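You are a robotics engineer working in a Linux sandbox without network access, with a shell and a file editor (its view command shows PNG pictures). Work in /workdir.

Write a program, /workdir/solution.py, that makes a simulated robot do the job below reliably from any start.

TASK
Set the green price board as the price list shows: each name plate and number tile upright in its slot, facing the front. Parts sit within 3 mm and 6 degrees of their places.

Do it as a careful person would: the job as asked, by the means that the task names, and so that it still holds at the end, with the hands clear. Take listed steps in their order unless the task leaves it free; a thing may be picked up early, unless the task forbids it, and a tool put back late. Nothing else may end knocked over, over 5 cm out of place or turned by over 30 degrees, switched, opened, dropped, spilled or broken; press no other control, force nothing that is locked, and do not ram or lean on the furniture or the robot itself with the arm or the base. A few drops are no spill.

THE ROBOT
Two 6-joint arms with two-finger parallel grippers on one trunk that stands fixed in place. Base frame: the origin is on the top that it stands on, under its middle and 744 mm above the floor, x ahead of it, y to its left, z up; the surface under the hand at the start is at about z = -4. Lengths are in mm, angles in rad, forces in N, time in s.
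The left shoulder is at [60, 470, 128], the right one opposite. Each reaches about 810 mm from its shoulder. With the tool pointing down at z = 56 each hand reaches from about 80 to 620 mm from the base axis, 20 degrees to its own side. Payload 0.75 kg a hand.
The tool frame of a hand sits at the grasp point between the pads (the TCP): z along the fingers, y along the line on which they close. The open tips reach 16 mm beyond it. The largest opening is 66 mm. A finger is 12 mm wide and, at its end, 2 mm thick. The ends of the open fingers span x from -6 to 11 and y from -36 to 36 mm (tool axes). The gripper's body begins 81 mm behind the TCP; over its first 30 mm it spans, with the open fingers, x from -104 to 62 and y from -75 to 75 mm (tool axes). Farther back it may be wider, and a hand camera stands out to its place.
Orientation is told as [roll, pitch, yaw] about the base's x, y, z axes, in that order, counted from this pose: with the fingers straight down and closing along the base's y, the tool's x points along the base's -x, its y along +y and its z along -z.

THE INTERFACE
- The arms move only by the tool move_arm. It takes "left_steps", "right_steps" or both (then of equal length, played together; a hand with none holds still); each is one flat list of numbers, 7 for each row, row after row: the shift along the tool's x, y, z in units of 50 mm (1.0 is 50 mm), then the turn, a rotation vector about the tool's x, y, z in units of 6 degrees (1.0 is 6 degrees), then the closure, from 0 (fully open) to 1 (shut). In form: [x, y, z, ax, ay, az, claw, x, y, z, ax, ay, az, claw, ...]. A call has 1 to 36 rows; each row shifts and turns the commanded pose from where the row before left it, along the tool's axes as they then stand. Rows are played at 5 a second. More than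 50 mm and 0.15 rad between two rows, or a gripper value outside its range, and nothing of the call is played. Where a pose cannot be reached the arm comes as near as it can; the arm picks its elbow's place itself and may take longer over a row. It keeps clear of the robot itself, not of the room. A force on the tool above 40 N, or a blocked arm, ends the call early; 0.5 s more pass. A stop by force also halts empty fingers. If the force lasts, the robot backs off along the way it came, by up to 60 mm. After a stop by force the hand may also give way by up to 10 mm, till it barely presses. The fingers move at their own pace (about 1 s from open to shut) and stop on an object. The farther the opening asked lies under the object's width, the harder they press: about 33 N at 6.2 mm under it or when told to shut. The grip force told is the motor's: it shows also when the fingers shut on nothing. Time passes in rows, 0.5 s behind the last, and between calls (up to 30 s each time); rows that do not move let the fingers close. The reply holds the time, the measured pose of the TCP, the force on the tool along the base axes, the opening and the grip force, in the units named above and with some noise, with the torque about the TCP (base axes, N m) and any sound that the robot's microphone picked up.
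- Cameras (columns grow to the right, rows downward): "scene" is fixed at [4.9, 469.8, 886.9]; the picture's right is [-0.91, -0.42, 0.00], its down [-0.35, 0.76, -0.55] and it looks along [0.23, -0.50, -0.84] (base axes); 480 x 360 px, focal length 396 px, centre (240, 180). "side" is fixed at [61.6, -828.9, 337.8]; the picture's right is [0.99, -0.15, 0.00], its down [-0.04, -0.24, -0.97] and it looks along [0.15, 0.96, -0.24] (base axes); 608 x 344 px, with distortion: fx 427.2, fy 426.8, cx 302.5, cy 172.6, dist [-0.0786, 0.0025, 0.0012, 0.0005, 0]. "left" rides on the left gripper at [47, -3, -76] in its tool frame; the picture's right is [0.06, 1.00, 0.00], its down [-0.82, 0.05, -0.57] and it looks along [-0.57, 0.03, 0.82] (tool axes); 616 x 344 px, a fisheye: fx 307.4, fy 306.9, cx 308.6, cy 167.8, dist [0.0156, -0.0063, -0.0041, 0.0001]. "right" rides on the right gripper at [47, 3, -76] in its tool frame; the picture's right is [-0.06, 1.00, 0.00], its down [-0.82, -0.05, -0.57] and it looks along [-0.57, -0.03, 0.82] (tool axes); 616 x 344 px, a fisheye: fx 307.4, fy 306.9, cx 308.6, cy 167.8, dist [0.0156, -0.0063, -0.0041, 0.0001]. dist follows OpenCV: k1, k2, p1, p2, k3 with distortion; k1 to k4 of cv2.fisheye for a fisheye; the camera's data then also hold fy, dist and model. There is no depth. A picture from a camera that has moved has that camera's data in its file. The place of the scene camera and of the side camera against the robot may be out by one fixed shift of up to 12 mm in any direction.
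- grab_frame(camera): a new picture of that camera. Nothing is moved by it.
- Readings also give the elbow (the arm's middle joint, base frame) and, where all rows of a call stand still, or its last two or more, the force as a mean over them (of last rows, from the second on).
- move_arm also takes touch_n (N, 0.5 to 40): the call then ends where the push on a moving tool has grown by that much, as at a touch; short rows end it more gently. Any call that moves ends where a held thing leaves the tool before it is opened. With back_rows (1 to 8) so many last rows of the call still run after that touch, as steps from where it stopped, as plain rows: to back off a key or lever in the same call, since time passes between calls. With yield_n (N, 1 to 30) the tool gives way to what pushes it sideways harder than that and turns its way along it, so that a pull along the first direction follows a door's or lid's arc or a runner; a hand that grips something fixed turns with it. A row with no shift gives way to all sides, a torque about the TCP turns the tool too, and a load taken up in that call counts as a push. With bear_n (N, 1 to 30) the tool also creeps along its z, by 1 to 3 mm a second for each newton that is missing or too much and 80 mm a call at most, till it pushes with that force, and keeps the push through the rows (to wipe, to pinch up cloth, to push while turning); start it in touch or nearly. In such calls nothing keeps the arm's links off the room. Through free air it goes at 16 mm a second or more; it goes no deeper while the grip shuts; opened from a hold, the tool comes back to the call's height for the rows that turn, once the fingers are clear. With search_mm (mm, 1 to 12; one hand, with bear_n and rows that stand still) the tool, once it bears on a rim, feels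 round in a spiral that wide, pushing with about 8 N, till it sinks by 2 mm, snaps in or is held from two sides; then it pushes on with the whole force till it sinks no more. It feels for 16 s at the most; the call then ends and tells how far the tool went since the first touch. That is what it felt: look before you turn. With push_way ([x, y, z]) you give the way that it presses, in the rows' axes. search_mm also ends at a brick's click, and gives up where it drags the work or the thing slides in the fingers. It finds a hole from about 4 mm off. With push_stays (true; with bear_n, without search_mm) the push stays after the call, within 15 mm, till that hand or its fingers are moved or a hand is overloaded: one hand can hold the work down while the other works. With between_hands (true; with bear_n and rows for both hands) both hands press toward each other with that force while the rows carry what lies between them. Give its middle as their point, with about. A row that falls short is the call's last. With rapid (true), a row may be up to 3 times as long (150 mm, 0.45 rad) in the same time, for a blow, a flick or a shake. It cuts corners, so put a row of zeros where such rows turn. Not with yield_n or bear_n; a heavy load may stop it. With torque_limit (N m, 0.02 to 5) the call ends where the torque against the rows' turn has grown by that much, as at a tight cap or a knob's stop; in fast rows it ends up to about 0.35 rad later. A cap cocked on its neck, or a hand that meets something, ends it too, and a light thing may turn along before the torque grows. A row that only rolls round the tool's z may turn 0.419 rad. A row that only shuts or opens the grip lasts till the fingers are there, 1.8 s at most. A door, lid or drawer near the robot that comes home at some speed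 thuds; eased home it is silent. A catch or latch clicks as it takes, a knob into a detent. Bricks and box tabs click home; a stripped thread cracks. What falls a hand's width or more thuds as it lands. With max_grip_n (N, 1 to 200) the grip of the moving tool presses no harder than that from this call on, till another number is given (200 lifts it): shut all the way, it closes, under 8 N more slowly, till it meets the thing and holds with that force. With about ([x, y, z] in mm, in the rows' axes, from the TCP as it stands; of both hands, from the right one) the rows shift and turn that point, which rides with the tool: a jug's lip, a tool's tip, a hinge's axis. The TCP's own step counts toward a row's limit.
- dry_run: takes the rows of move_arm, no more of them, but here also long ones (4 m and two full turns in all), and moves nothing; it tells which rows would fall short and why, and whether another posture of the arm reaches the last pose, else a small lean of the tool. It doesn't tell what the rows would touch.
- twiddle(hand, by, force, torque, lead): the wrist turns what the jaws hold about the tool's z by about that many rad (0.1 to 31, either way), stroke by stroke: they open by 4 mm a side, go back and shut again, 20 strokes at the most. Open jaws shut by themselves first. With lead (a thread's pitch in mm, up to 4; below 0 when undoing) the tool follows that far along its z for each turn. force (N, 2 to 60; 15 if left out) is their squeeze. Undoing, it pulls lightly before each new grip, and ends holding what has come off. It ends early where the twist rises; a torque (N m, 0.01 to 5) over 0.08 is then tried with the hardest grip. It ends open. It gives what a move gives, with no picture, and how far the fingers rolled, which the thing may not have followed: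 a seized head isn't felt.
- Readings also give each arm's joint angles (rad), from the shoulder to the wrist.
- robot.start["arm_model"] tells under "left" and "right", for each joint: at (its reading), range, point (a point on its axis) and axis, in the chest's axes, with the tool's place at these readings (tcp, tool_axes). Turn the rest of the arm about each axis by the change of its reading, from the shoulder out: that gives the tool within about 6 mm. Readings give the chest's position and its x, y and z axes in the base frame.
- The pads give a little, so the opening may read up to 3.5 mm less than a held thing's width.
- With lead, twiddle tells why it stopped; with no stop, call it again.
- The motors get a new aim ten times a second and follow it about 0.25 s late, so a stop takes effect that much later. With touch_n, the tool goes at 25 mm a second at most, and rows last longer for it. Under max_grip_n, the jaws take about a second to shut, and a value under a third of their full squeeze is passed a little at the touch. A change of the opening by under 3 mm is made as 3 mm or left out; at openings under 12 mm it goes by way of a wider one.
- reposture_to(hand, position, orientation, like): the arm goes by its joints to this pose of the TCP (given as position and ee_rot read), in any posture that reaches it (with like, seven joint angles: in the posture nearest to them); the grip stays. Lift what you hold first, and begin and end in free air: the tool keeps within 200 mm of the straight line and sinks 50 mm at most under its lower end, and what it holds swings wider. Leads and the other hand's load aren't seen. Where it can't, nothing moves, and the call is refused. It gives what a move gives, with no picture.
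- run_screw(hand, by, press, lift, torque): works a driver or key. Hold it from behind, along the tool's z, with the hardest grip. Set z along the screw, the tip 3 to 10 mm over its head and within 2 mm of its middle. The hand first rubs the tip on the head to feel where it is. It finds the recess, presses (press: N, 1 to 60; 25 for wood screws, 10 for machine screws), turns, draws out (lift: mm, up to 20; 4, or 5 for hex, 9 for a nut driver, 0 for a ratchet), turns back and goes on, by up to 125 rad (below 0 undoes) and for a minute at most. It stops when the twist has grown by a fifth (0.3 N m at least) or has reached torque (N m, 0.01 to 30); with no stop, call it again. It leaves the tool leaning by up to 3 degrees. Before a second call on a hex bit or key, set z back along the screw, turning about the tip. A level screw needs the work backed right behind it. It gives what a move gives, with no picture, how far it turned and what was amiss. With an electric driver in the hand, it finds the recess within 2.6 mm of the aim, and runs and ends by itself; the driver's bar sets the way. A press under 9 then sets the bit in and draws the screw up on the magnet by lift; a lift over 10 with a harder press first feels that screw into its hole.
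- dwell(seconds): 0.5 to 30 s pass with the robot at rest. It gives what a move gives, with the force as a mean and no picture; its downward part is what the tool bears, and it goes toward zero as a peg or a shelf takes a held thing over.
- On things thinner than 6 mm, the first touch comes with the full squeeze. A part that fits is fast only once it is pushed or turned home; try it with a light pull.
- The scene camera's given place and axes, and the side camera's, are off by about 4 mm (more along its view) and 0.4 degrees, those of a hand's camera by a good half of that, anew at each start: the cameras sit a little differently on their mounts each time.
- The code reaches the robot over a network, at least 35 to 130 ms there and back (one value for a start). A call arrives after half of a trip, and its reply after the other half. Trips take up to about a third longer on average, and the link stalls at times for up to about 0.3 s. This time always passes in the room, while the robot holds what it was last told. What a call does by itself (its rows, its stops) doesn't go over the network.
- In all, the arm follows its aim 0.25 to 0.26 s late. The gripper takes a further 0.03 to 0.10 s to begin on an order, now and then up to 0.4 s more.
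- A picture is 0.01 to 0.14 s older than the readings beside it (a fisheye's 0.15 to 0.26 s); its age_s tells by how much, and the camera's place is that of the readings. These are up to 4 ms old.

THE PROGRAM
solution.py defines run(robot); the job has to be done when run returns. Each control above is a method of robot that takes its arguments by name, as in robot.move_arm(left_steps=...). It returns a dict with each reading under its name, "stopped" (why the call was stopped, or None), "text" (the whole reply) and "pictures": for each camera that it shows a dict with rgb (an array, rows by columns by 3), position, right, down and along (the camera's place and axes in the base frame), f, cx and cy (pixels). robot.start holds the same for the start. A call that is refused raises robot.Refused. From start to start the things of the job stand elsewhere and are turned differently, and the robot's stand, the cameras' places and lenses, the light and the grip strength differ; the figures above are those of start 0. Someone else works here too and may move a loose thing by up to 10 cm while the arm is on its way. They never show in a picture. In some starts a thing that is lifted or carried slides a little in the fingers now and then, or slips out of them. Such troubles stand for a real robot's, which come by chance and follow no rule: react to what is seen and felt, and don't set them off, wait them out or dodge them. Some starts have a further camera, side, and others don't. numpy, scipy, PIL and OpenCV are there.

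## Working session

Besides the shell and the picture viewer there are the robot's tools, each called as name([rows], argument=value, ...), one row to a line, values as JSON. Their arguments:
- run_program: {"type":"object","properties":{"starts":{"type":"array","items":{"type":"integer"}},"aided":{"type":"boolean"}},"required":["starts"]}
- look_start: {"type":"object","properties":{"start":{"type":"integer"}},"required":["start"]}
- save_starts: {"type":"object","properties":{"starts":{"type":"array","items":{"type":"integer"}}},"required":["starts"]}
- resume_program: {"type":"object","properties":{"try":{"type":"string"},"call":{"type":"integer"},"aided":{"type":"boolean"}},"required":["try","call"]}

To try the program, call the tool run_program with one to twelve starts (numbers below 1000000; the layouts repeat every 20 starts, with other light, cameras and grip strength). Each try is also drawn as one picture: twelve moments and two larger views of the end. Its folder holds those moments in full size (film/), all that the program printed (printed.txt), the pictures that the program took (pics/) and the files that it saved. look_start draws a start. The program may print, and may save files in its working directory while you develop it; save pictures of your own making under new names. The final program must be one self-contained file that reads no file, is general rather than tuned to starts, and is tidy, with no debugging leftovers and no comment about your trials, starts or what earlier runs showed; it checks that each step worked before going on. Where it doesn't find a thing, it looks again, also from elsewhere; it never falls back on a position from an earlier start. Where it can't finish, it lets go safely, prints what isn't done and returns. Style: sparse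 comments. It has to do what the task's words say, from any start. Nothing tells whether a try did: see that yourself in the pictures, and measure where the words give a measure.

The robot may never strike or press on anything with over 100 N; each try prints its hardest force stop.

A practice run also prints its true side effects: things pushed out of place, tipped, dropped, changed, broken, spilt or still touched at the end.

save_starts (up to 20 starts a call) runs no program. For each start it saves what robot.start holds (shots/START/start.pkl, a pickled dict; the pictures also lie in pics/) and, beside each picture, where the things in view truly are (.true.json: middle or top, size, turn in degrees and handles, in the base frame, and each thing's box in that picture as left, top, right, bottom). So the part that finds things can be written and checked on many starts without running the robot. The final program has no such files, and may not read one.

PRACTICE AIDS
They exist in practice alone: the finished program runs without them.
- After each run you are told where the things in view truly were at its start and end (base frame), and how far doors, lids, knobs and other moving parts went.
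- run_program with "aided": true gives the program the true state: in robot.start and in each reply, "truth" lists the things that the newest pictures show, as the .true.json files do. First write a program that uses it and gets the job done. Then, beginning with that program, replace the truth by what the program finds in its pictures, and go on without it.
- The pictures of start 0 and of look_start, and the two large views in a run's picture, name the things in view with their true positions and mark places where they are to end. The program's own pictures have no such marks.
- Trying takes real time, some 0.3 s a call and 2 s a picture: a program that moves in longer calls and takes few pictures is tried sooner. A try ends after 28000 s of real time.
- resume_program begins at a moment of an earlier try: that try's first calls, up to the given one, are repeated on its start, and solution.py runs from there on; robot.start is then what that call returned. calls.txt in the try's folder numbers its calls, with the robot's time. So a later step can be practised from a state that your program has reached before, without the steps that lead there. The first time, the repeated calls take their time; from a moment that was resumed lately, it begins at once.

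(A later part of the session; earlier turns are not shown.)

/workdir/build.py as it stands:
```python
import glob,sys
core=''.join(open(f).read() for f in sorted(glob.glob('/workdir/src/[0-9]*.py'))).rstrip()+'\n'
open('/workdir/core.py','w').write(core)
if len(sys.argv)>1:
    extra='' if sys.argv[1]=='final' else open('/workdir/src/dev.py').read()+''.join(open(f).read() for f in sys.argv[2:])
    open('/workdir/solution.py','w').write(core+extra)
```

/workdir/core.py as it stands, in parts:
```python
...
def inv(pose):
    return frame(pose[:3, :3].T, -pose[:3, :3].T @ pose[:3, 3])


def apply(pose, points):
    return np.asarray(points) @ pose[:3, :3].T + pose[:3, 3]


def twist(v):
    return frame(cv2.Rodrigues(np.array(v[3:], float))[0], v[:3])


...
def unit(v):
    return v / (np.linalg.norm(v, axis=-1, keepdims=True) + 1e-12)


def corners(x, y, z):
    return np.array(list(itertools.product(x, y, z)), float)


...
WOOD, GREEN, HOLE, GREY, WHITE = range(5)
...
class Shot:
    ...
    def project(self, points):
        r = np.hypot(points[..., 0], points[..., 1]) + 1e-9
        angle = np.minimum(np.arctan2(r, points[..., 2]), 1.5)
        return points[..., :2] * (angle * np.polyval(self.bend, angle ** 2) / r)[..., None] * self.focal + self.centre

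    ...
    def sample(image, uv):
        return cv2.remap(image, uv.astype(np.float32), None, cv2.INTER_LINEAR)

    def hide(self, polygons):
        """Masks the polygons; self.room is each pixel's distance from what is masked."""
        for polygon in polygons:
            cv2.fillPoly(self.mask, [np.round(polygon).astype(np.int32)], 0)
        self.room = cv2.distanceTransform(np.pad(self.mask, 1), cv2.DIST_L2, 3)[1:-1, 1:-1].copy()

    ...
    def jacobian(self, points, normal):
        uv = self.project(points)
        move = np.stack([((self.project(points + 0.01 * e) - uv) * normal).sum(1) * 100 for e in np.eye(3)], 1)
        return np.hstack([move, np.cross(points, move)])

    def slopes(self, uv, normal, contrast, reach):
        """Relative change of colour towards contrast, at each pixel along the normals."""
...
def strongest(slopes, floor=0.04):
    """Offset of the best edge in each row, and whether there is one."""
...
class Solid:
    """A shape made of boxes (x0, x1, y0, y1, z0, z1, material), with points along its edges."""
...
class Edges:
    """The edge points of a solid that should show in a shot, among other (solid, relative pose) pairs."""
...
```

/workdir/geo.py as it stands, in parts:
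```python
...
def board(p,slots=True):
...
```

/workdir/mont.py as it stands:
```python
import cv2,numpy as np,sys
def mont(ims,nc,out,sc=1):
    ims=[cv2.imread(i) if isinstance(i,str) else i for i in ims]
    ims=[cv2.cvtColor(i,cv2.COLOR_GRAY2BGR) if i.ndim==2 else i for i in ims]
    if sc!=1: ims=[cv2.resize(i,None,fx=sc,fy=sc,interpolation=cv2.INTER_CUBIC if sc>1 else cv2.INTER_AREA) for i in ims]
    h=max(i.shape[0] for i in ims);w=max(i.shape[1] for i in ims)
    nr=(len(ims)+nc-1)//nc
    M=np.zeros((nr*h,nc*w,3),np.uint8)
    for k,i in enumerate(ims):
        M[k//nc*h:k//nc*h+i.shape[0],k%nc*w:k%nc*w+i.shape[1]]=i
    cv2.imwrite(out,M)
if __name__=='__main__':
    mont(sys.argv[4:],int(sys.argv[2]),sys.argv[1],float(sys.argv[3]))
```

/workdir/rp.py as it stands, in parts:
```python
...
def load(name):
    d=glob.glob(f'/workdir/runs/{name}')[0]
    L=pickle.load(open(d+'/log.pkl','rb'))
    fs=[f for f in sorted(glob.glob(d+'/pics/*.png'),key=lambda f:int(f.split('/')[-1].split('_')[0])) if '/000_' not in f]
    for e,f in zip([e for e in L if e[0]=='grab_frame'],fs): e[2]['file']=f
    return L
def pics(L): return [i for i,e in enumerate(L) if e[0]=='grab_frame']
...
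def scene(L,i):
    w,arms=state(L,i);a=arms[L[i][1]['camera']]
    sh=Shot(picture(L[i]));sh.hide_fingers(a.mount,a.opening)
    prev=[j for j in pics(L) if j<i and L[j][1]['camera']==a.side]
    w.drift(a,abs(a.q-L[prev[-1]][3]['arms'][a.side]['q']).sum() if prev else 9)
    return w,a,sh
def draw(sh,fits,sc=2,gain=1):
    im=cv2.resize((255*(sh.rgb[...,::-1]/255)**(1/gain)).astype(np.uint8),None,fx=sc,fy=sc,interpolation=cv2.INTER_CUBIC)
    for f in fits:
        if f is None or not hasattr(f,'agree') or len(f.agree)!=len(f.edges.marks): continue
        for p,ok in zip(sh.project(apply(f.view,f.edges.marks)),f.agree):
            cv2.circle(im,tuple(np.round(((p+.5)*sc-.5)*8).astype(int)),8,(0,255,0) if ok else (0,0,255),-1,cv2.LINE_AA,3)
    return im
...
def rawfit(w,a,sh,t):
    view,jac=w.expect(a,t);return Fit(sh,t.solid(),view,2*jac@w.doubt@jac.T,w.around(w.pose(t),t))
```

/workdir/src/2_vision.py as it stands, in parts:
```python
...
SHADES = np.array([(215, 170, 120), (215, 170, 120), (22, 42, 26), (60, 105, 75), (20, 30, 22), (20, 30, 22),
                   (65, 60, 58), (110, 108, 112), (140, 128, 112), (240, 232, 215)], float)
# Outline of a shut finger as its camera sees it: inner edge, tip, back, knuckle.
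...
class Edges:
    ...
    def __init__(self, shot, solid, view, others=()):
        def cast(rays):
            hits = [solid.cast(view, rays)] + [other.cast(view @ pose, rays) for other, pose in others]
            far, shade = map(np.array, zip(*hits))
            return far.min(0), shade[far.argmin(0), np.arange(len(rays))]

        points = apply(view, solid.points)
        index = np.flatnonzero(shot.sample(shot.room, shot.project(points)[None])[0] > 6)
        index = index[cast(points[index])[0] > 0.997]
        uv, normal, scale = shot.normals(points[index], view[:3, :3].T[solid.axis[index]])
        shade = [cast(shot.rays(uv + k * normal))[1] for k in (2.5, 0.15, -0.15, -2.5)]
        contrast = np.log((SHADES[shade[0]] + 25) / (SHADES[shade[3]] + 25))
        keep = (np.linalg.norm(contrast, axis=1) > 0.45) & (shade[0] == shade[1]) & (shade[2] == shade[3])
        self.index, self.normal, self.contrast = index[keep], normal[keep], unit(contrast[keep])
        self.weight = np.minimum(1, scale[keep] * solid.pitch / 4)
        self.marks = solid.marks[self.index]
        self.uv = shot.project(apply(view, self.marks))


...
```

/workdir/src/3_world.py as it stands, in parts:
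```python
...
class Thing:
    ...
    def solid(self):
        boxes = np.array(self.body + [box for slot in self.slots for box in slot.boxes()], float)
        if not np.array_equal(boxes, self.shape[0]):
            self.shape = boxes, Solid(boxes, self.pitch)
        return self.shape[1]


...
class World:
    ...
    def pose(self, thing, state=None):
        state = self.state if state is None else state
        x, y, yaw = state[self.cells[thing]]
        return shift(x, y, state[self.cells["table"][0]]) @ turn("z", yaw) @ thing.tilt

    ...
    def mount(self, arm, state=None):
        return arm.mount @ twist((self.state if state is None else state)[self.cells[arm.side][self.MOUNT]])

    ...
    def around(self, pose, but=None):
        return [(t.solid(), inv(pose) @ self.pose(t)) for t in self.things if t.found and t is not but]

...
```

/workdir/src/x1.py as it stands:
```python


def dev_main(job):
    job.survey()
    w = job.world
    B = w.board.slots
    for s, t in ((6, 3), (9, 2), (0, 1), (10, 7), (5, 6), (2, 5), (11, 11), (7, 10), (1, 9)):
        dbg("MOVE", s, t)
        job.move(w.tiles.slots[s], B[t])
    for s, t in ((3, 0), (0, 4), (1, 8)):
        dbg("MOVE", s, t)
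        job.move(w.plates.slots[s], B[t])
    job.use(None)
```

View /workdir/v/m.png

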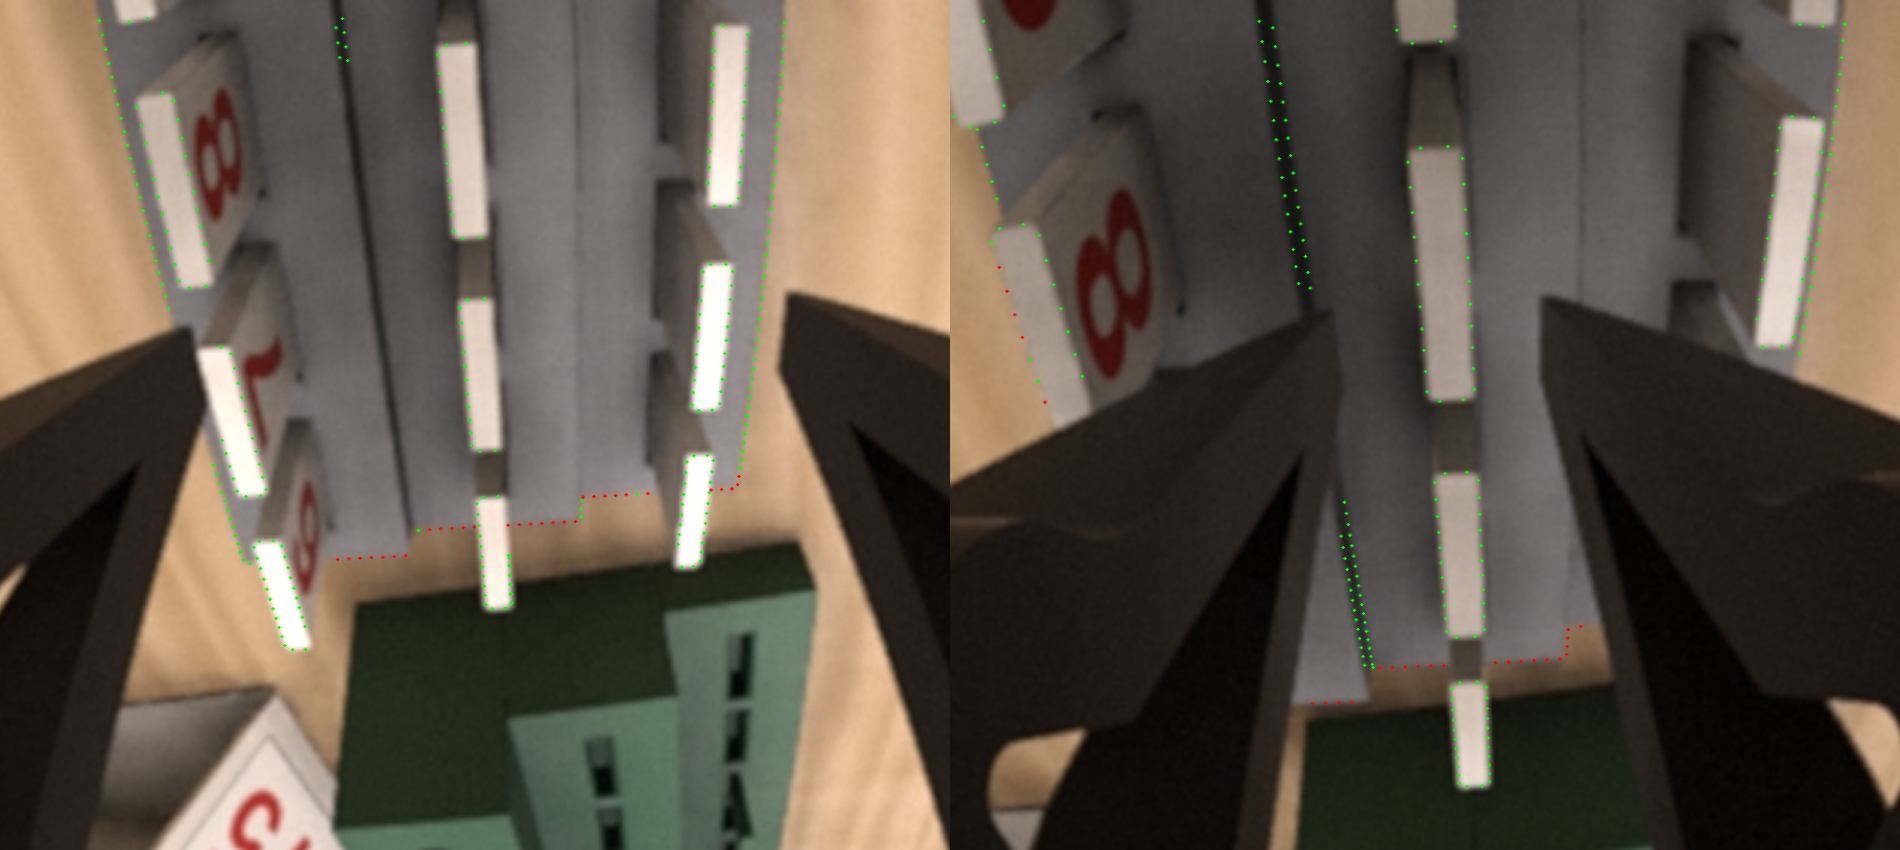

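```bash
cd /workdir && python3 - <<'E'
p='/workdir/src/2_vision.py';s=open(p).read()
s=s.replace('''        self.index, self.normal, self.contrast = index''','''        # Wood may lie in shadow, so against anything about as bright its hue counts most.
        light = contrast.mean(1)
        contrast -= (0.75 * light * (np.minimum(shade[0], shade[3]) == 0) * (abs(light) < 0.5))[:, None]
        self.index, self.normal, self.contrast = index''')
s=s.replace("(140, 128, 112), (240, 232, 215)","(120, 110, 98), (240, 232, 215)")
open(p,'w').write(s)
E
python3 build.py dev src/x1.py; python3 - <<'E'
from rp import *
L=load('005_start0');ims=[]
for i in (20,23,26,28):
    w,a,sh=scene(L,i)
    print([round(rawfit(w,a,sh,t).quality,2) for t in w.things[:3]])
E
```

```text
[np.float64(0.94), np.float64(0.95), np.float64(0.87)]
[np.float64(0.92), np.float64(0.9), np.float64(0.94)]
[np.float64(0.95), np.float64(0.74), np.float64(0.87)]
[np.float64(0.89), np.float64(0.67), 0.0]
```

run_program(starts=[0], aided=true)

```text
start 0: the program ran to its end; ended at 68 s after 28 calls; force stops 0; side effects: none; picture: runs/006_start0/film.png
truly, at the start (base frame, mm): price board middle [312.0, 19.0, 56.0], turned -99.0 degrees; kiwi name plate middle [369.0, 284.0, 59.0], turned -96.0 degrees; number zero tile middle [247.0, -206.0, 29.0], turned -106.0 degrees; number seven tile middle [323.0, -275.0, 49.0], turned -106.0 degrees; number five tile middle [266.0, -307.0, 39.0], turned -106.0 degrees; avocado name plate middle [232.0, 298.0, 29.0], turned -96.0 degrees; number one tile middle [222.0, -294.0, 29.0], turned -106.0 degrees; number four tile middle [279.0, -262.0, 39.0], turned -106.0 degrees; number eight tile middle [311.0, -319.0, 49.0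], turned -106.0 degrees; lime name plate middle [278.0, 293.0, 39.0], turned -96.0 degrees; number zero tile middle [234.0, -250.0, 29.0], turned -106.0 degrees; number five tile middle [254.0, -351.0, 39.0], turned -106.0 degrees; number nine tile middle [298.0, -363.0, 49.0], turned -106.0 degrees; price list middle [525.0, 81.0, 129.0], turned -96.0 degrees; number six tile middle [335.0, -230.0, 49.0], turned -106.0 degrees; number three tile middle [291.0, -218.0, 39.0], turned -106.0 degrees
truly, at the end (base frame, mm): price board middle [312.0, 19.0, 56.0], turned -99.0 degrees; kiwi name plate middle [369.0, 284.0, 59.0], turned -96.0 degrees; number zero tile middle [247.0, -206.0, 29.0], turned -106.0 degrees; number seven tile middle [323.0, -275.0, 49.0], turned -106.0 degrees; number five tile middle [266.0, -307.0, 39.0], turned -106.0 degrees; avocado name plate middle [232.0, 298.0, 29.0], turned -96.0 degrees; number one tile middle [222.0, -294.0, 29.0], turned -106.0 degrees; number four tile middle [279.0, -262.0, 39.0], turned -106.0 degrees; number eight tile middle [311.0, -319.0, 49.0], turned -106.0 degrees; lime name plate middle [278.0, 293.0, 39.0], turned -96.0 degrees; number zero tile middle [234.0, -250.0, 29.0], turned -106.0 degrees; number five tile middle [254.0, -351.0, 39.0], turned -106.0 degrees; number nine tile middle [298.0, -363.0, 49.0], turned -106.0 degrees; tile holder middle [272.0, -285.0, 15.0], turned -106.0 degrees; number two tile middle [210.0, -339.0, 29.0], turned -106.0 degrees; number three tile middle [291.0, -218.0, 39.0], turned -106.0 degrees
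Traceback (most recent call last):
  File "solution.py", line 996, in run
    dev_main(JOB[0])
    ~~~~~~~~^^^^^^^^
  File "solution.py", line 1011, in dev_main
    job.move(w.tiles.slots[s], B[t])
    ~~~~~~~~^^^^^^^^^^^^^^^^^^^^^^^^
  File "solution.py", line 928, in move
    self.take(arm, source, grip)
    ~~~~~~~~~^^^^^^^^^^^^^^^^^^^
  File "solution.py", line 896, in take
    self.look(arm, slot.thing)
    ~~~~~~~~~^^^^^^^^^^^^^^^^^
  File "solution.py", line 884, in look
    raise Trouble(f"the {thing.name} is not where it was")
<run_path>.Trouble: the tile holder is not where it was

calls 29 cpu 10
```

```bash
cd /workdir && python3 - <<'E'
from rp import *
L=load('006_start0');ims=[]
for i in (26,28):
    w,a,sh=scene(L,i);f=rawfit(w,a,sh,w.tiles);e=f.edges;print(f.quality)
    k=np.flatnonzero((f.solid.axis[e.index]==1)&(f.solid.material[f.solid.owner[e.index]]==GREY))[::4]
    uv=sh.project(apply(f.view,e.marks[k]))
    print(e.contrast[k[0]]);print(sh.slopes(uv,e.normal[k],e.contrast[k],5))
    print(sh.sample(sh.rgb,uv[1:2,None]+np.arange(-6,7.)[:,None]*e.normal[k[1]])[0].T.round())
E
```

```text
0.7750663369518369
[ 0.81  0.32 -0.49]
[[ 0.    0.01  0.02  0.03  0.04  0.05  0.04  0.02  0.01 -0.   -0.01]
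 [ 0.01  0.    0.01  0.03  0.05  0.06  0.05  0.04  0.02  0.   -0.  ]
 [-0.    0.    0.01  0.03  0.04  0.05  0.04  0.02  0.01  0.    0.01]
 [ 0.    0.    0.01  0.03  0.04  0.04  0.03  0.02  0.01 -0.   -0.01]
 [ 0.01  0.01  0.01  0.02  0.03  0.03  0.03  0.02  0.01 -0.   -0.  ]
 [-0.    0.01  0.02  0.04  0.07  0.08  0.06  0.02  0.   -0.01 -0.01]
 [ 0.    0.01  0.01  0.02  0.03  0.03  0.03  0.02  0.01 -0.   -0.01]
 [-0.03  0.01  0.02  0.03  0.03  0.04  0.04  0.04  0.03  0.02  0.02]]
[[145. 148. 150. 150. 151. 155. 164. 173. 177. 180. 180. 178. 177.]
 [140. 142. 144. 143. 143. 144. 145. 147. 148. 149. 149. 147. 145.]
 [140. 143. 145. 145. 143. 139. 133. 127. 120. 117. 117. 116. 114.]]
0.5851914482763754
[ 0.81  0.32 -0.49]
[[ 0.    0.01  0.02  0.03  0.04  0.05  0.04  0.03  0.01  0.   -0.  ]
 [ 0.01  0.01  0.    0.   -0.01 -0.01 -0.01 -0.01 -0.01 -0.02 -0.03]
 [ 0.01  0.01  0.01  0.   -0.   -0.01 -0.02 -0.01 -0.    0.    0.01]
 [ 0.    0.01  0.01  0.03  0.03  0.02  0.01  0.01  0.   -0.01 -0.02]
 [ 0.    0.    0.   -0.02 -0.07 -0.09 -0.07 -0.04 -0.03 -0.05 -0.06]]
[[118. 119. 119. 120. 119. 114. 105.  97.  94.  92.  90.  86.  82.]
 [114. 115. 115. 115. 113. 104.  91.  80.  74.  71.  69.  67.  64.]
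 [114. 115. 116. 116. 111.  99.  81.  65.  56.  51.  50.  48.  46.]]
```

```bash
cd /workdir && python3 - <<'E'
p='/workdir/src/2_vision.py';s=open(p).read()
a=s.index("        # Wood may lie in shadow");b=s.index("        self.weight = np.minimum(1, scale")
s=s[:a]+'''        # Wood may lie in shadow, so against anything about as bright only its hue counts.
        light = contrast.mean(1, keepdims=True)
        by_hue = (np.minimum(shade[0], shade[3]) == 0)[:, None] & (abs(light) < 0.5)
        contrast = np.where(by_hue, 2 * unit(contrast - light), unit(contrast))
        self.index, self.normal, self.contrast = index[keep], normal[keep], contrast[keep]
'''+s[b:]
open(p,'w').write(s)
E
python3 build.py dev src/x1.py; python3 - <<'E'
from rp import *
L=load('006_start0');ims=[]
for i in (20,23,26,28):
    w,a,sh=scene(L,i);fs=[rawfit(w,a,sh,t) for t in w.things[:3]]
    print([round(float(f.quality),2) for f in fs]);ims.append(draw(sh,fs,1.5))
mont(ims,2,'v/m.png')
E
```

```text
[0.95, 0.95, 0.87]
[0.91, 0.9, 0.94]
[0.96, 0.93, 0.86]
[0.91, 0.98, 0.0]
```

run_program(starts=[0], aided=true)

```text
start 0: the program ran to its end; ended at 249 s after 159 calls; force stops 0; side effects: pb tile5 is still touched; picture: runs/007_start0/film.png
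truly, at the start (base frame, mm): price board middle [312.0, 19.0, 56.0], turned -99.0 degrees; kiwi name plate middle [369.0, 284.0, 59.0], turned -96.0 degrees; number zero tile middle [247.0, -206.0, 29.0], turned -106.0 degrees; number seven tile middle [323.0, -275.0, 49.0], turned -106.0 degrees; number five tile middle [266.0, -307.0, 39.0], turned -106.0 degrees; avocado name plate middle [232.0, 298.0, 29.0], turned -96.0 degrees; number one tile middle [222.0, -294.0, 29.0], turned -106.0 degrees; number four tile middle [279.0, -262.0, 39.0], turned -106.0 degrees; number eight tile middle [311.0, -319.0, 49.0], turned -106.0 degrees; lime name plate middle [278.0, 293.0, 39.0], turned -96.0 degrees; number zero tile middle [234.0, -250.0, 29.0], turned -106.0 degrees; number five tile middle [254.0, -351.0, 39.0], turned -106.0 degrees; number nine tile middle [298.0, -363.0, 49.0], turned -106.0 degrees; price list middle [525.0, 81.0, 129.0], turned -96.0 degrees; number six tile middle [335.0, -230.0, 49.0], turned -106.0 degrees; number three tile middle [291.0, -218.0, 39.0], turned -106.0 degrees
truly, at the end (base frame, mm): price board middle [312.0, 19.0, 56.0], turned -99.0 degrees; kiwi name plate middle [369.0, 284.0, 59.0], turned -96.0 degrees; number zero tile middle [258.0, -2.0, 34.0], turned -99.0 degrees; number seven tile middle [249.0, -59.0, 34.0], turned -99.0 degrees; number five tile middle [243.0, -99.0, 34.0], turned -99.0 degrees; avocado name plate middle [232.0, 298.0, 29.0], turned -96.0 degrees; number one tile middle [222.0, -295.0, 29.0], turned -105.0 degrees; number four tile middle [300.0, -65.0, 91.0], turned -99.0 degrees; number eight tile middle [293.0, -107.0, 66.0], turned -99.0 degrees; lime name plate middle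 [278.0, 293.0, 39.0], turned -96.0 degrees; number zero tile middle [234.0, -250.0, 29.0], turned -105.0 degrees; number five tile middle [254.0, -351.0, 39.0], turned -105.0 degrees; number nine tile middle [298.0, -363.0, 49.0], turned -105.0 degrees; number three tile middle [291.0, -218.0, 39.0], turned -105.0 degrees; number six tile middle [335.0, -230.0, 49.0], turned -105.0 degrees; tile holder middle [272.0, -285.0, 15.0], turned -105.0 degrees
Traceback (most recent call last):
  File "solution.py", line 997, in run
    dev_main(JOB[0])
    ~~~~~~~~^^^^^^^^
  File "solution.py", line 1012, in dev_main
    job.move(w.tiles.slots[s], B[t])
    ~~~~~~~~^^^^^^^^^^^^^^^^^^^^^^^^
  File "solution.py", line 930, in move
    self.put(arm, target)
    ~~~~~~~~^^^^^^^^^^^^^
  File "solution.py", line 914, in put
    self.look(arm, slot.thing)
    ~~~~~~~~~^^^^^^^^^^^^^^^^^
  File "solution.py", line 885, in look
    raise Trouble(f"the {thing.name} is not where it was")
<run_path>.Trouble: the price board is not where it was

calls 160 cpu 20
```

```bash
cd /workdir && sed -n '31,200p' runs/007_start0/notes.txt | sed 's/right //; s/price //' | cut -c1-110; python3 - <<'E'
from rp import *
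L=load('007_start0');P=pics(L);print(P)
mont([L[i][2]['file'] for i in P[10:15]+P[-4:]],3,'v/m.png')
E
```

```text
[25] glide left to [260.  90. 300.] miss [ 9.   0.4 -7.1] F[-1.9  4.8 -2.6] o65.9
[26] track left board q0.88 s500 [310.3  15.  -99.1] z-4.2
[26] track left tile holder q0.96 s151 [ 269.  -289.4 -105.8] z-4.2
[26] track left plate holder q0.89 s151 [298.8 288.2 -96.2] z-3.9
[26] discover left list -
[27] glide left to [300. 520. 290.] miss [-2.   3.5  4.8] F[-2.9 -1.3 -1.9] o65.9
[28] glide to [260. -90. 300.] miss [ 3.8 -1.1 -0.5] F[-0.5 -2.4 -0.9] o65.9
[29] track board q0.85 s495 [310.1  15.1 -99. ] z-3.9
[29] track tile holder q0.96 s78 [ 269.3 -289.2 -105.8] z-3.7
[29] track plate holder q0.86 s156 [298.9 288.2 -96.1] z-3.7
[29] discover list q0.77 s197 [521.6  77.4 -95.8] z-3.2
[29] MOVE 6 3
[30] dry_run ['every row is in reach: ']
[31] glide to [ 266.9 -307.3  137.1] miss [ 0.5 -4.8 -2.3] F[0.6 1.1 1.2] o65.9
[32] track tile holder q0.94 s306 [ 270.8 -286.8 -105.7] z-2.7
[33] glide to [ 265.4 -305.9   90.6] miss [ 3.2 -2.7 -0.8] F[0.3 0.2 1.9] o21.7
[34] track tile holder q0.95 s198 [ 270.6 -286.6 -105.8] z-2.5
[35] glide to [ 265.2 -305.7   62.8] miss [ 0.9 -1.7 -1. ] F[0.3 0.5 1.5] o21.7
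[39] settle [0.2 0.7 0.2]
[41] glide to [ 265.2 -307.2   87.5] miss [0.5 0.4 0.7] F[ 0.5  0.3 -1.9] o4.8
[42] glide to [241.8 -98.6 128.5] miss [-2.5  1.3 -0. ] F[-2.2 -3.6 -0.8] o4.8
[43] track board q0.90 s327 [311.5  18.4 -99. ] z-1.9
[44] glide to [242.4 -98.6  82.1] miss [ 1.6 -1.2 -0.8] F[1.1 1.1 1.5] o4.8
[46] settle [-0.4 -0.6 -0.3]
[47] track board q0.86 s287 [311.6  18.7 -98.9] z-1.6
[48] glide to [242.7 -98.3  74.4] miss [-0.1  1.   1.3] F[-0.2  1.1  0.6] o4.8
[49] settle [ 0.2 -0.1 -0.5]
[50] track board q0.81 s256 [311.6  18.7 -98.9] z-1.6
[51] settle [-0.4  0.2 -0. ]
[52] glide to [242.6 -98.3  59.4] miss [-0.4  1.  -9.1] F[-2.6 -7.6 17.5] o4.8
[53] track board q0.77 s248 [311.8  18.7 -98.9] z-1.5
[55] glide to [241.9 -98.2  93.1] miss [1.6 1.  7.3] F[ 0.2  0.3 -2.5] o17.8
[56] track board q0.89 s407 [311.8  18.9 -98.9] z-1.5
[56] MOVE 9 2
[57] dry_run ['every row is in reach: ']
[58] glide to [ 323.7 -273.3  148.8] miss [ 3.1 -0.8 -0.4] F[ 2.   2.5 -0.7] o65.9
[59] track tile holder q0.88 s193 [ 272.7 -285.8 -105.6] z-1.6
[60] glide to [ 324.  -273.   101.7] miss [-3.3 -4.2  3.2] F[0.1 0.4 1.1] o21.7
[61] track tile holder q0.81 s154 [ 272.7 -285.7 -105.5] z-1.7
[62] glide to [ 324.  -272.9   73.7] miss [ 1.1 -0.7 -1.3] F[0.  0.5 2. ] o21.7
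[66] settle [ 0.3 -0.5 -0.9]
[68] glide to [ 324.4 -273.3   99.9] miss [ 0.7  1.1 -0.7] F[ 0.1 -0.6 -2.4] o4.8
[69] glide to [249.8 -55.3 130.9] miss [-1.5 -1.8 -0.5] F[-1.9 -3.   0.7] o4.8
[70] track board q0.82 s308 [311.9  18.9 -98.9] z-1.6
[71] glide to [249.7 -55.6  83.9] miss [2.5 0.  1. ] F[-0.3  1.4  0.6] o4.8
[75] settle [-0.1 -1.3  0.8]
[76] track board q0.78 s263 [311.9  19.  -98.9] z-1.7
[77] glide to [249.6 -55.5  75.9] miss [-1.2 -0.  -1.3] F[-0.5  0.6  0.8] o4.8
[78] settle [0.3 0.2 0.1]
[79] track board q0.79 s245 [311.9  19.  -98.9] z-1.7
[79] settle [ 0.3  0.2 -0.9]
[80] glide to [249.6 -55.6  60.9] miss [ 0.8  0.1 -9.9] F[-1.9 -7.7 20.3] o4.8
[81] track board q0.76 s231 [311.9  19.  -98.9] z-1.7
[83] glide to [248.6 -55.6  95.5] miss [0.2 0.2 6.8] F[ 1.4  0.4 -2.3] o17.8
[84] track board q0.80 s369 [311.8  18.9 -98.9] z-1.7
[84] MOVE 0 1
[85] dry_run ['every row is in reach: ']
[86] glide to [ 247.7 -204.3  128.7] miss [ 1.3 -2.1 -5.4] F[2.  2.7 0.9] o65.9
[87] track tile holder q0.96 s178 [ 272.3 -286.1 -105.5] z-1.7
[88] glide to [ 247.3 -204.3   81.6] miss [ 1.7 -1.2  5.1] F[0.6 0.3 1.3] o22.4
[89] track tile holder q0.82 s152 [ 272.1 -286.2 -105.5] z-1.9
[90] glide to [ 247.1 -204.4   53.5] miss [-0.1 -0.7 -0.8] F[0.5 0.  0.8] o22.4
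[94] settle [1.2 1.1 0.8]
[96] glide to [ 245.6 -206.4   77.7] miss [0.5 0.7 2.1] F[-0.5  0.5 -2.7] o4.8
[97] glide to [257.7  -2.5 128.7] miss [-0.6  3.   6.9] F[-1.3 -2.6  0.4] o4.8
[98] track board q0.89 s298 [311.5  18.3 -98.9] z-1.9
[99] glide to [257.6  -2.9  81.7] miss [ 1.7 -0.7 -0.9] F[1.3 0.3 1.9] o4.8
[101] settle [-0.1  0.3  0.9]
[102] track board q0.71 s248 [311.5  18.2 -98.9] z-1.8
[103] glide to [257.5  -3.   73.7] miss [-1.2 -2.   0.5] F[0.2 0.3 1.7] o4.8
[107] settle [ 0.2  0.4 -0.2]
[108] track board q0.69 s235 [311.5  18.1 -98.9] z-1.8
[108] settle [ 0.4  0.2 -1.2]
[109] glide to [257.6  -3.1  58.7] miss [-1.  -0.4 -9.9] F[-3.  -6.8 15.5] o4.8
[110] track board q0.69 s212 [311.4  18.1 -98.9] z-1.8
[112] glide to [258.5  -2.6  97.8] miss [ 1.7 -0.3  1. ] F[ 0.7 -0.7 -1.4] o17.8
[113] track board q0.85 s361 [311.4  18.  -98.9] z-1.9
[113] MOVE 10 7
[114] dry_run ['every row is in reach: ']
[115] glide to [ 311.  -318.1  148.5] miss [ 2.3 -1.6 -6.2] F[1.8 0.9 0.1] o65.9
[116] track tile holder q0.93 s235 [ 272.  -286.6 -105.5] z-1.9
[117] glide to [ 311.  -318.1  101.4] miss [-0.2 -2.1 -0.1] F[ 0.3 -0.4  1.6] o21.8
[118] track tile holder q0.79 s167 [ 272.  -286.5 -105.5] z-1.9
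[119] glide to [ 311.  -318.    73.4] miss [-0.  -1.7  0.8] F[0.9 0.4 0.9] o21.8
[120] settle [-0.3 -0.1 -1.2]
[122] glide to [ 310.9 -317.9   99.3] miss [0.1 0.2 3. ] F[ 0.7  0.7 -3.4] o4.8
[123] glide to [ 292.1 -105.3  163.3] miss [-0.4  2.1  2.6] F[-1.9 -3.  -1.4] o4.8
[124] track board q0.80 s282 [311.5  18.1 -98.8] z-1.8
[125] glide to [ 292.3 -105.3  116.4] miss [0.9 1.4 2.8] F[0.1 1.8 2.1] o4.8
[126] settle [-0.  -0.3  0.6]
[127] track board q0.80 s237 [311.5  18.1 -98.8] z-1.8
[128] glide to [ 292.3 -105.3  108.4] miss [ 0.4 -1.4 -0.2] F[0.8 0.4 1.6] o4.8
[132] settle [ 0.1 -1.4 -0.2]
[133] track board q0.75 s226 [311.4  18.1 -98.8] z-1.9
[135] settle [ 0.4 -0.3  0.6]
[136] glide to [ 292.3 -105.2   93.4] miss [-0.2  1.3 -1. ] F[-0.2  1.7  1.3] o4.8
[137] track board q0.69 s162 [311.5  18.1 -98.8] z-1.9
[139] glide to [ 292.6 -107.   128.3] miss [-0.8  0.1  1.6] F[-0.1 -0.3 -2. ] o17.8
[140] track board q0.82 s373 [311.5  18.2 -98.8] z-1.8
[140] MOVE 5 6
[141] dry_run ['every row is in reach: ']
[142] glide to [ 279.1 -261.4  138.5] miss [ 1.7 -0.9 -5. ] F[2.9 2.5 0.4] o65.5
[143] track tile holder q0.92 s249 [ 272.1 -286.5 -105.5] z-1.9
[144] glide to [ 279.  -261.3   91.5] miss [-2.1  0.4 -2.5] F[0.1 0.5 2.4] o21.7
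[145] track tile holder q0.83 s169 [ 272.  -286.5 -105.5] z-1.8
[146] glide to [ 279.  -261.3   63.5] miss [0.3 0.8 1.3] F[0.3 0.4 1. ] o21.7
[149] settle [0.3 0.1 0.7]
[151] glide to [ 279.  -261.3   88.9] miss [ 0.5 -0.3  0.5] F[ 0.3  0.4 -2.9] o4.8
[152] glide to [298.8 -63.7 162.9] miss [0.6 1.2 5.6] F[-1.5 -3.1 -1.9] o4.8
[153] track board q0.70 s264 [311.5  18.3 -98.8] z-1.7
[154] glide to [298.8 -63.7 116. ] miss [-3.3 -1.7 -4.9] F[0.2 0.4 1.2] o4.8
[158] settle [-0.1  0.1 -0.7]
[159] track board -
[4, 6, 10, 12, 14, 17, 20, 23, 26, 29, 32, 34, 43, 47, 50, 53, 56, 59, 61, 70, 76, 79, 81, 84, 87, 89, 98, 102, 108, 110, 113, 116, 118, 124, 127, 133, 137, 140, 143, 145, 153, 159]
```

View /workdir/v/m.png

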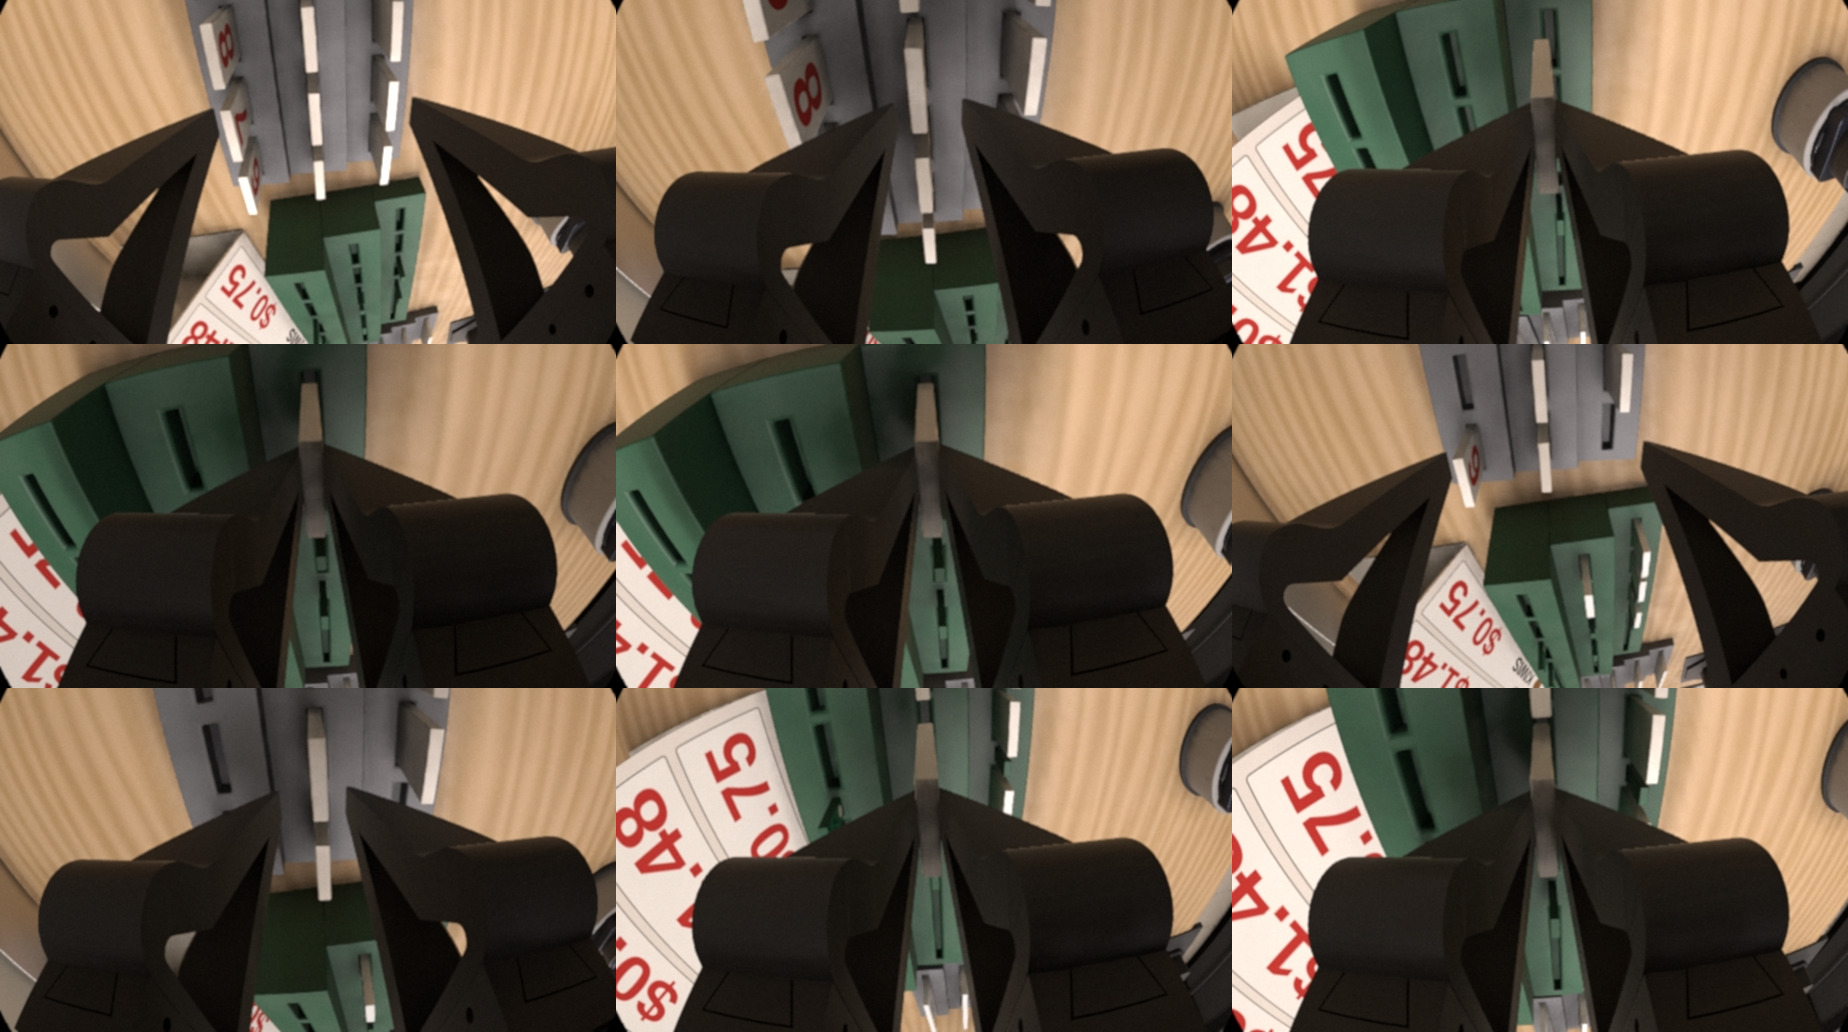

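```bash
cd /workdir && python3 - <<'E'
from rp import *
L=load('007_start0');ims=[]
for i in (47,50,53,79,81,108,110,133,137):
    w,a,sh=scene(L,i);f=rawfit(w,a,sh,w.board);im=draw(sh,[f],6,1.8)
    view=inv(w.mount(a))@a.hold
    for p in sh.project(apply(view,corners([-17,17],[-3,3],[0,52]))): cv2.circle(im,tuple(np.round((p+.5)*6-.5).astype(int)),3,(255,0,0),-1)
    ims.append(im[:500,1400:2030])
mont(ims,3,'v/m.png')
E
```

```text
(no output)
```

View /workdir/v/m.png

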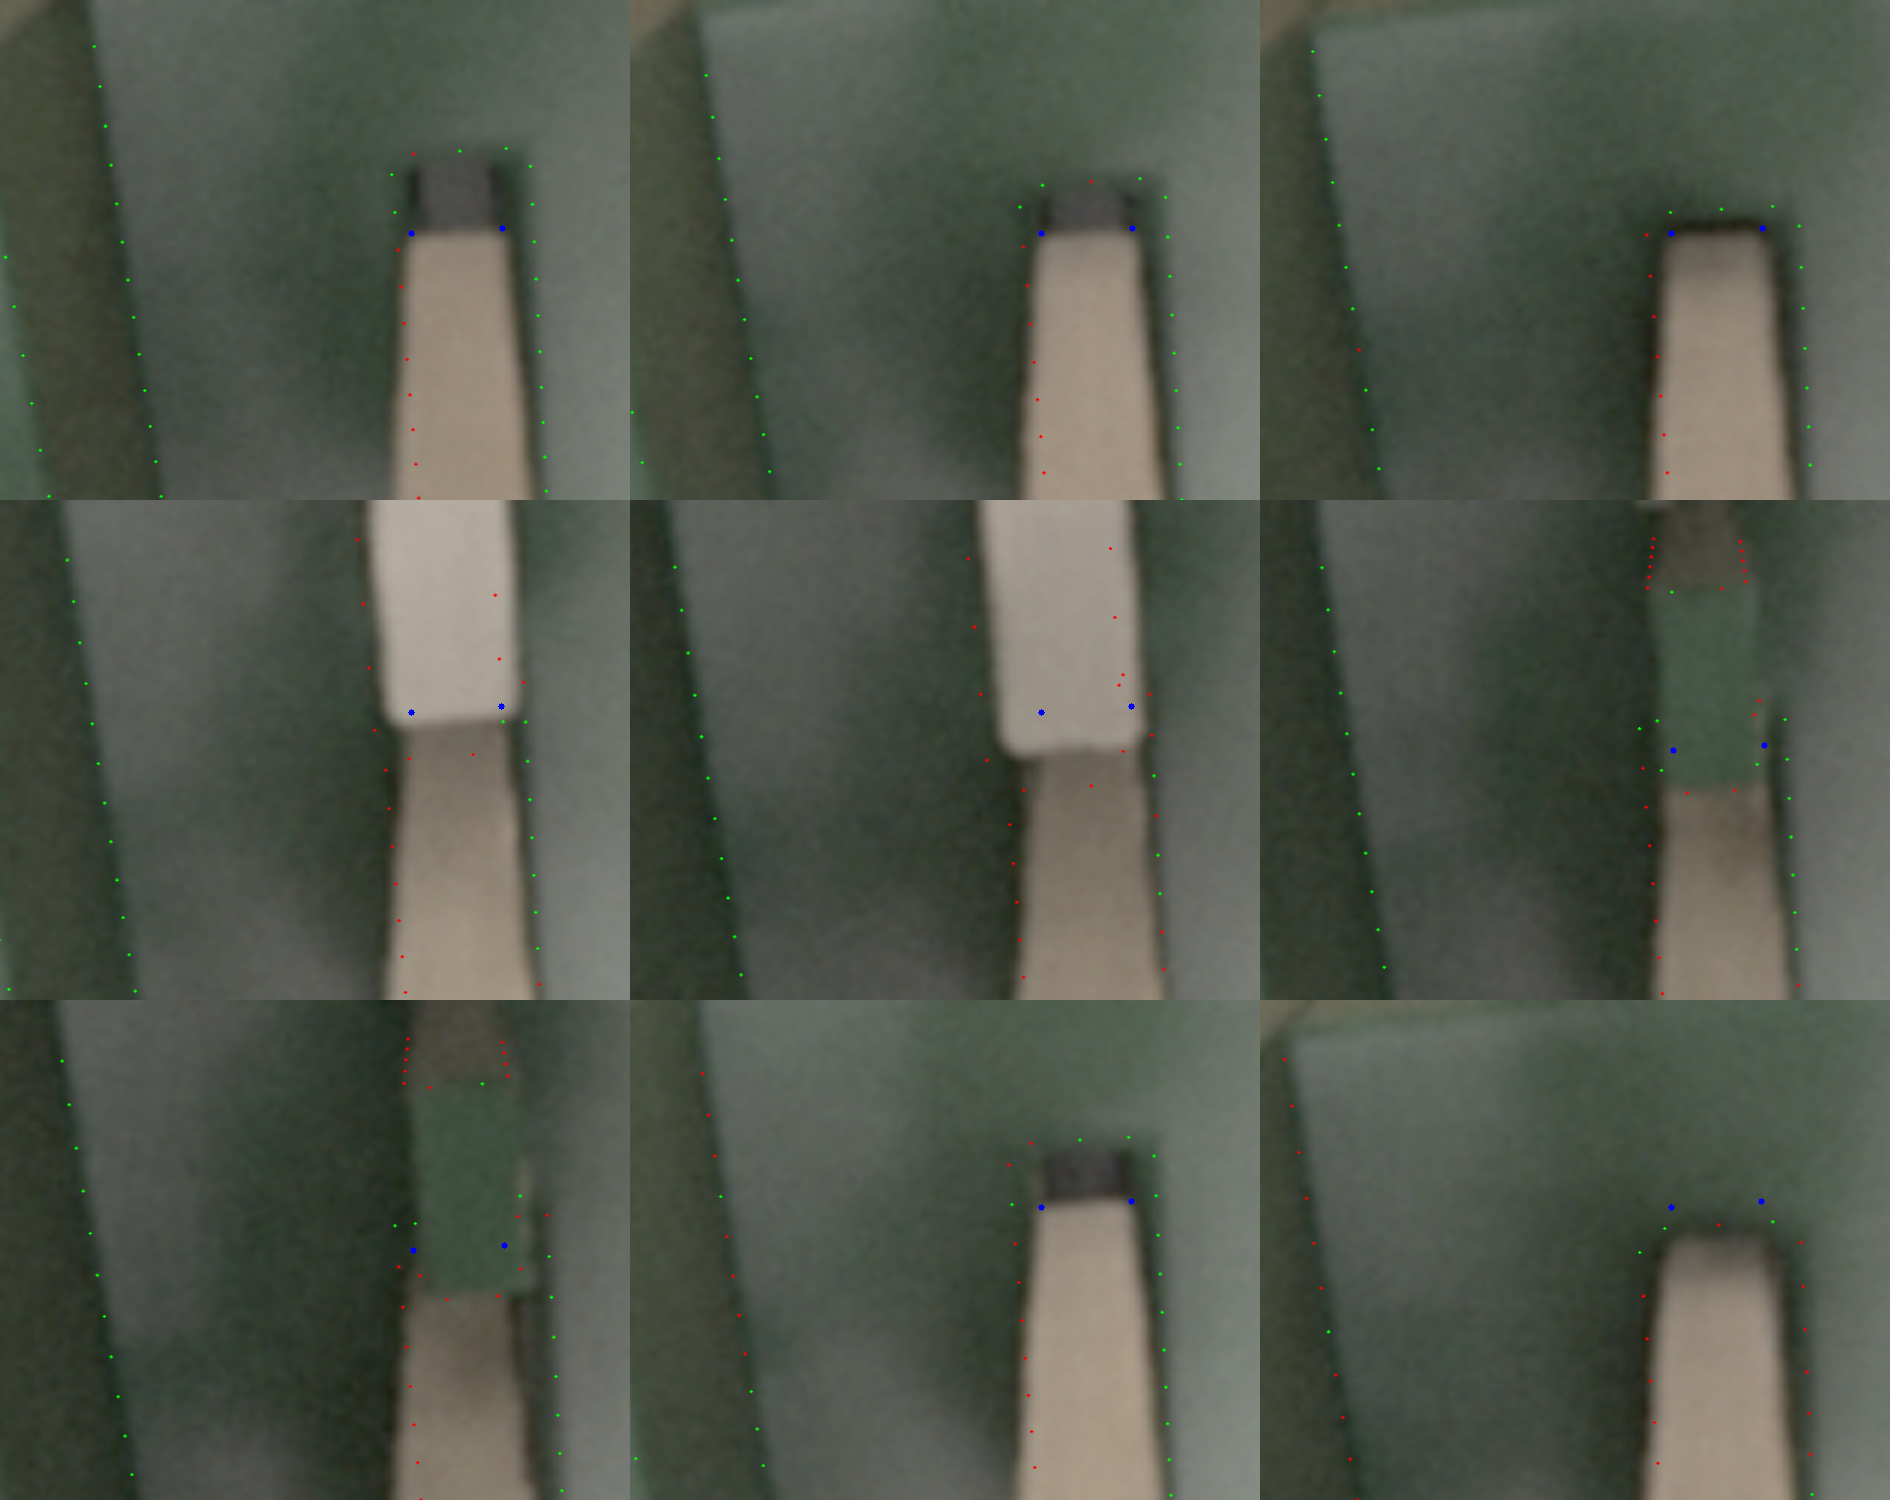

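```bash
cd /workdir && cat > ba.py <<'E'
from rp import *
names='r0 r1 r2 py ys x0 x1 x2 x3 L hx hy hz p0 w0 p1 w1 pt ph f0 f1 f2'.split()
P0=np.array([26,58,90,50,0,-86,30,86,128,162,2,5,1.1,-4,9,58,5.5,2.5,30,12,44,76.])
def solid(p,filled):
    d=dict(zip(names,p));B=[]
    for k in range(3):
        y,rim=(k-1)*d['py'],p[k];ys=y+d['ys']
        B.append((-d['L'],d['L'],y-d['py']/2,y+d['py']/2,0,rim,GREEN))
        B+=[(x-h,x+h,ys-d['pt'],ys+d['pt'],rim,rim+d['ph'],GREEN) for x,h in((d['p0'],d['w0']),(d['p1'],d['w1']))]
        for j in range(4):
            x=d['x%d'%j];w=(65,17)[j>0];f=d['f%d'%k]
            B.append((x-w,x+w,ys-3,ys+3,f,f+52,WHITE) if filled[4*k+j] else (x-w-d['hx'],x+w+d['hx'],ys-d['hy'],ys+d['hy'],rim,rim+.01,HOLE))
    s=Solid(B,2.03);s.marks=s.points-np.outer(s.material[s.owner]==HOLE,[0,0,d['hz']]);return s
D=[]
for name in sys.argv[1:]:
    L=load(name)
    for i in pics(L)[5:]:
        w,a,sh=scene(L,i)
        if not w.board.found: continue
        if a.part:
            o=corners(np.linspace(-a.part.width/2-3,a.part.width/2+3,6),[-4,4],[0,52]);sh.hide([cv2.convexHull(sh.project(apply(inv(w.mount(a))@a.hold,o)).astype(np.float32))[:,0]])
        f=rawfit(w,a,sh,w.board)
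        if f.quality>.65 and f.support>200: D.append([sh,f.view,L[i][3]['filled']['price board'],w.around(w.pose(w.board),w.board)])
print(len(D));p=P0.copy();n=len(p)
sig=np.full(n,3.);sig[[names.index(k) for k in('L','f0','f1','f2')]]=.05
for it in range(4):
    H=np.diag(1/sig**2);g=H@(P0-p);rs=[];cache={}
    for d in D:
        sh,view,fl,oth=d;key=tuple(fl)
        if key not in cache: cache[key]=solid(p,fl),[solid(p+1e-4*e,fl) for e in np.eye(n)]
        s,ss=cache[key];e=Edges(sh,s,view,oth)
        off,ok=strongest(sh.slopes(e.uv,e.normal,e.contrast,6));J=sh.jacobian(apply(view,e.marks),e.normal)
        G=np.stack([((t.marks[e.index]-e.marks)@view[:3,:3].T*J[:,:3]).sum(1)*1e4 for t in ss],1)
        wt=e.weight*ok/(1+(off/1.8)**2)**2;A=np.linalg.inv(J.T*wt@J);B=J.T*wt@G
        H=H+G.T*wt@G-B.T@A@B;g=g+G.T@(wt*off)-B.T@A@J.T@(wt*off);rs.append((A,B,J.T@(wt*off),np.median(abs(off[ok]))))
    dp=np.linalg.solve(H,g);p=p+dp
    for d,(A,B,b,_) in zip(D,rs): d[1]=twist(A@(b-B@dp))@d[1]
    print(np.mean([r[3] for r in rs]).round(3),' '.join(f'{a}={b:.2f}' for a,b in zip(names,p)))
E
python3 ba.py 007_start0
```

```text
29
0.63 r0=24.10 r1=57.30 r2=89.72 py=49.77 ys=-0.10 x0=-86.25 x1=30.45 x2=86.26 x3=128.28 L=162.05 hx=1.64 hy=4.67 hz=0.74 p0=-3.76 w0=8.93 p1=58.60 w1=5.34 pt=2.36 ph=30.18 f0=11.93 f1=43.98 f2=76.00
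0.294 r0=23.94 r1=57.38 r2=89.76 py=49.70 ys=-0.09 x0=-86.04 x1=30.44 x2=86.31 x3=128.34 L=162.06 hx=1.50 hy=4.60 hz=0.58 p0=-3.72 w0=8.94 p1=58.66 w1=5.32 pt=2.36 ph=30.17 f0=11.92 f1=43.98 f2=76.00
0.299 r0=23.93 r1=57.47 r2=89.82 py=49.67 ys=-0.09 x0=-85.92 x1=30.42 x2=86.35 x3=128.34 L=162.06 hx=1.42 hy=4.55 hz=0.49 p0=-3.70 w0=8.95 p1=58.69 w1=5.31 pt=2.37 ph=30.16 f0=11.92 f1=43.98 f2=76.00
0.302 r0=23.94 r1=57.53 r2=89.86 py=49.67 ys=-0.09 x0=-85.86 x1=30.43 x2=86.40 x3=128.37 L=162.06 hx=1.39 hy=4.51 hz=0.41 p0=-3.70 w0=8.95 p1=58.70 w1=5.30 pt=2.37 ph=30.16 f0=11.92 f1=43.99 f2=76.00
```

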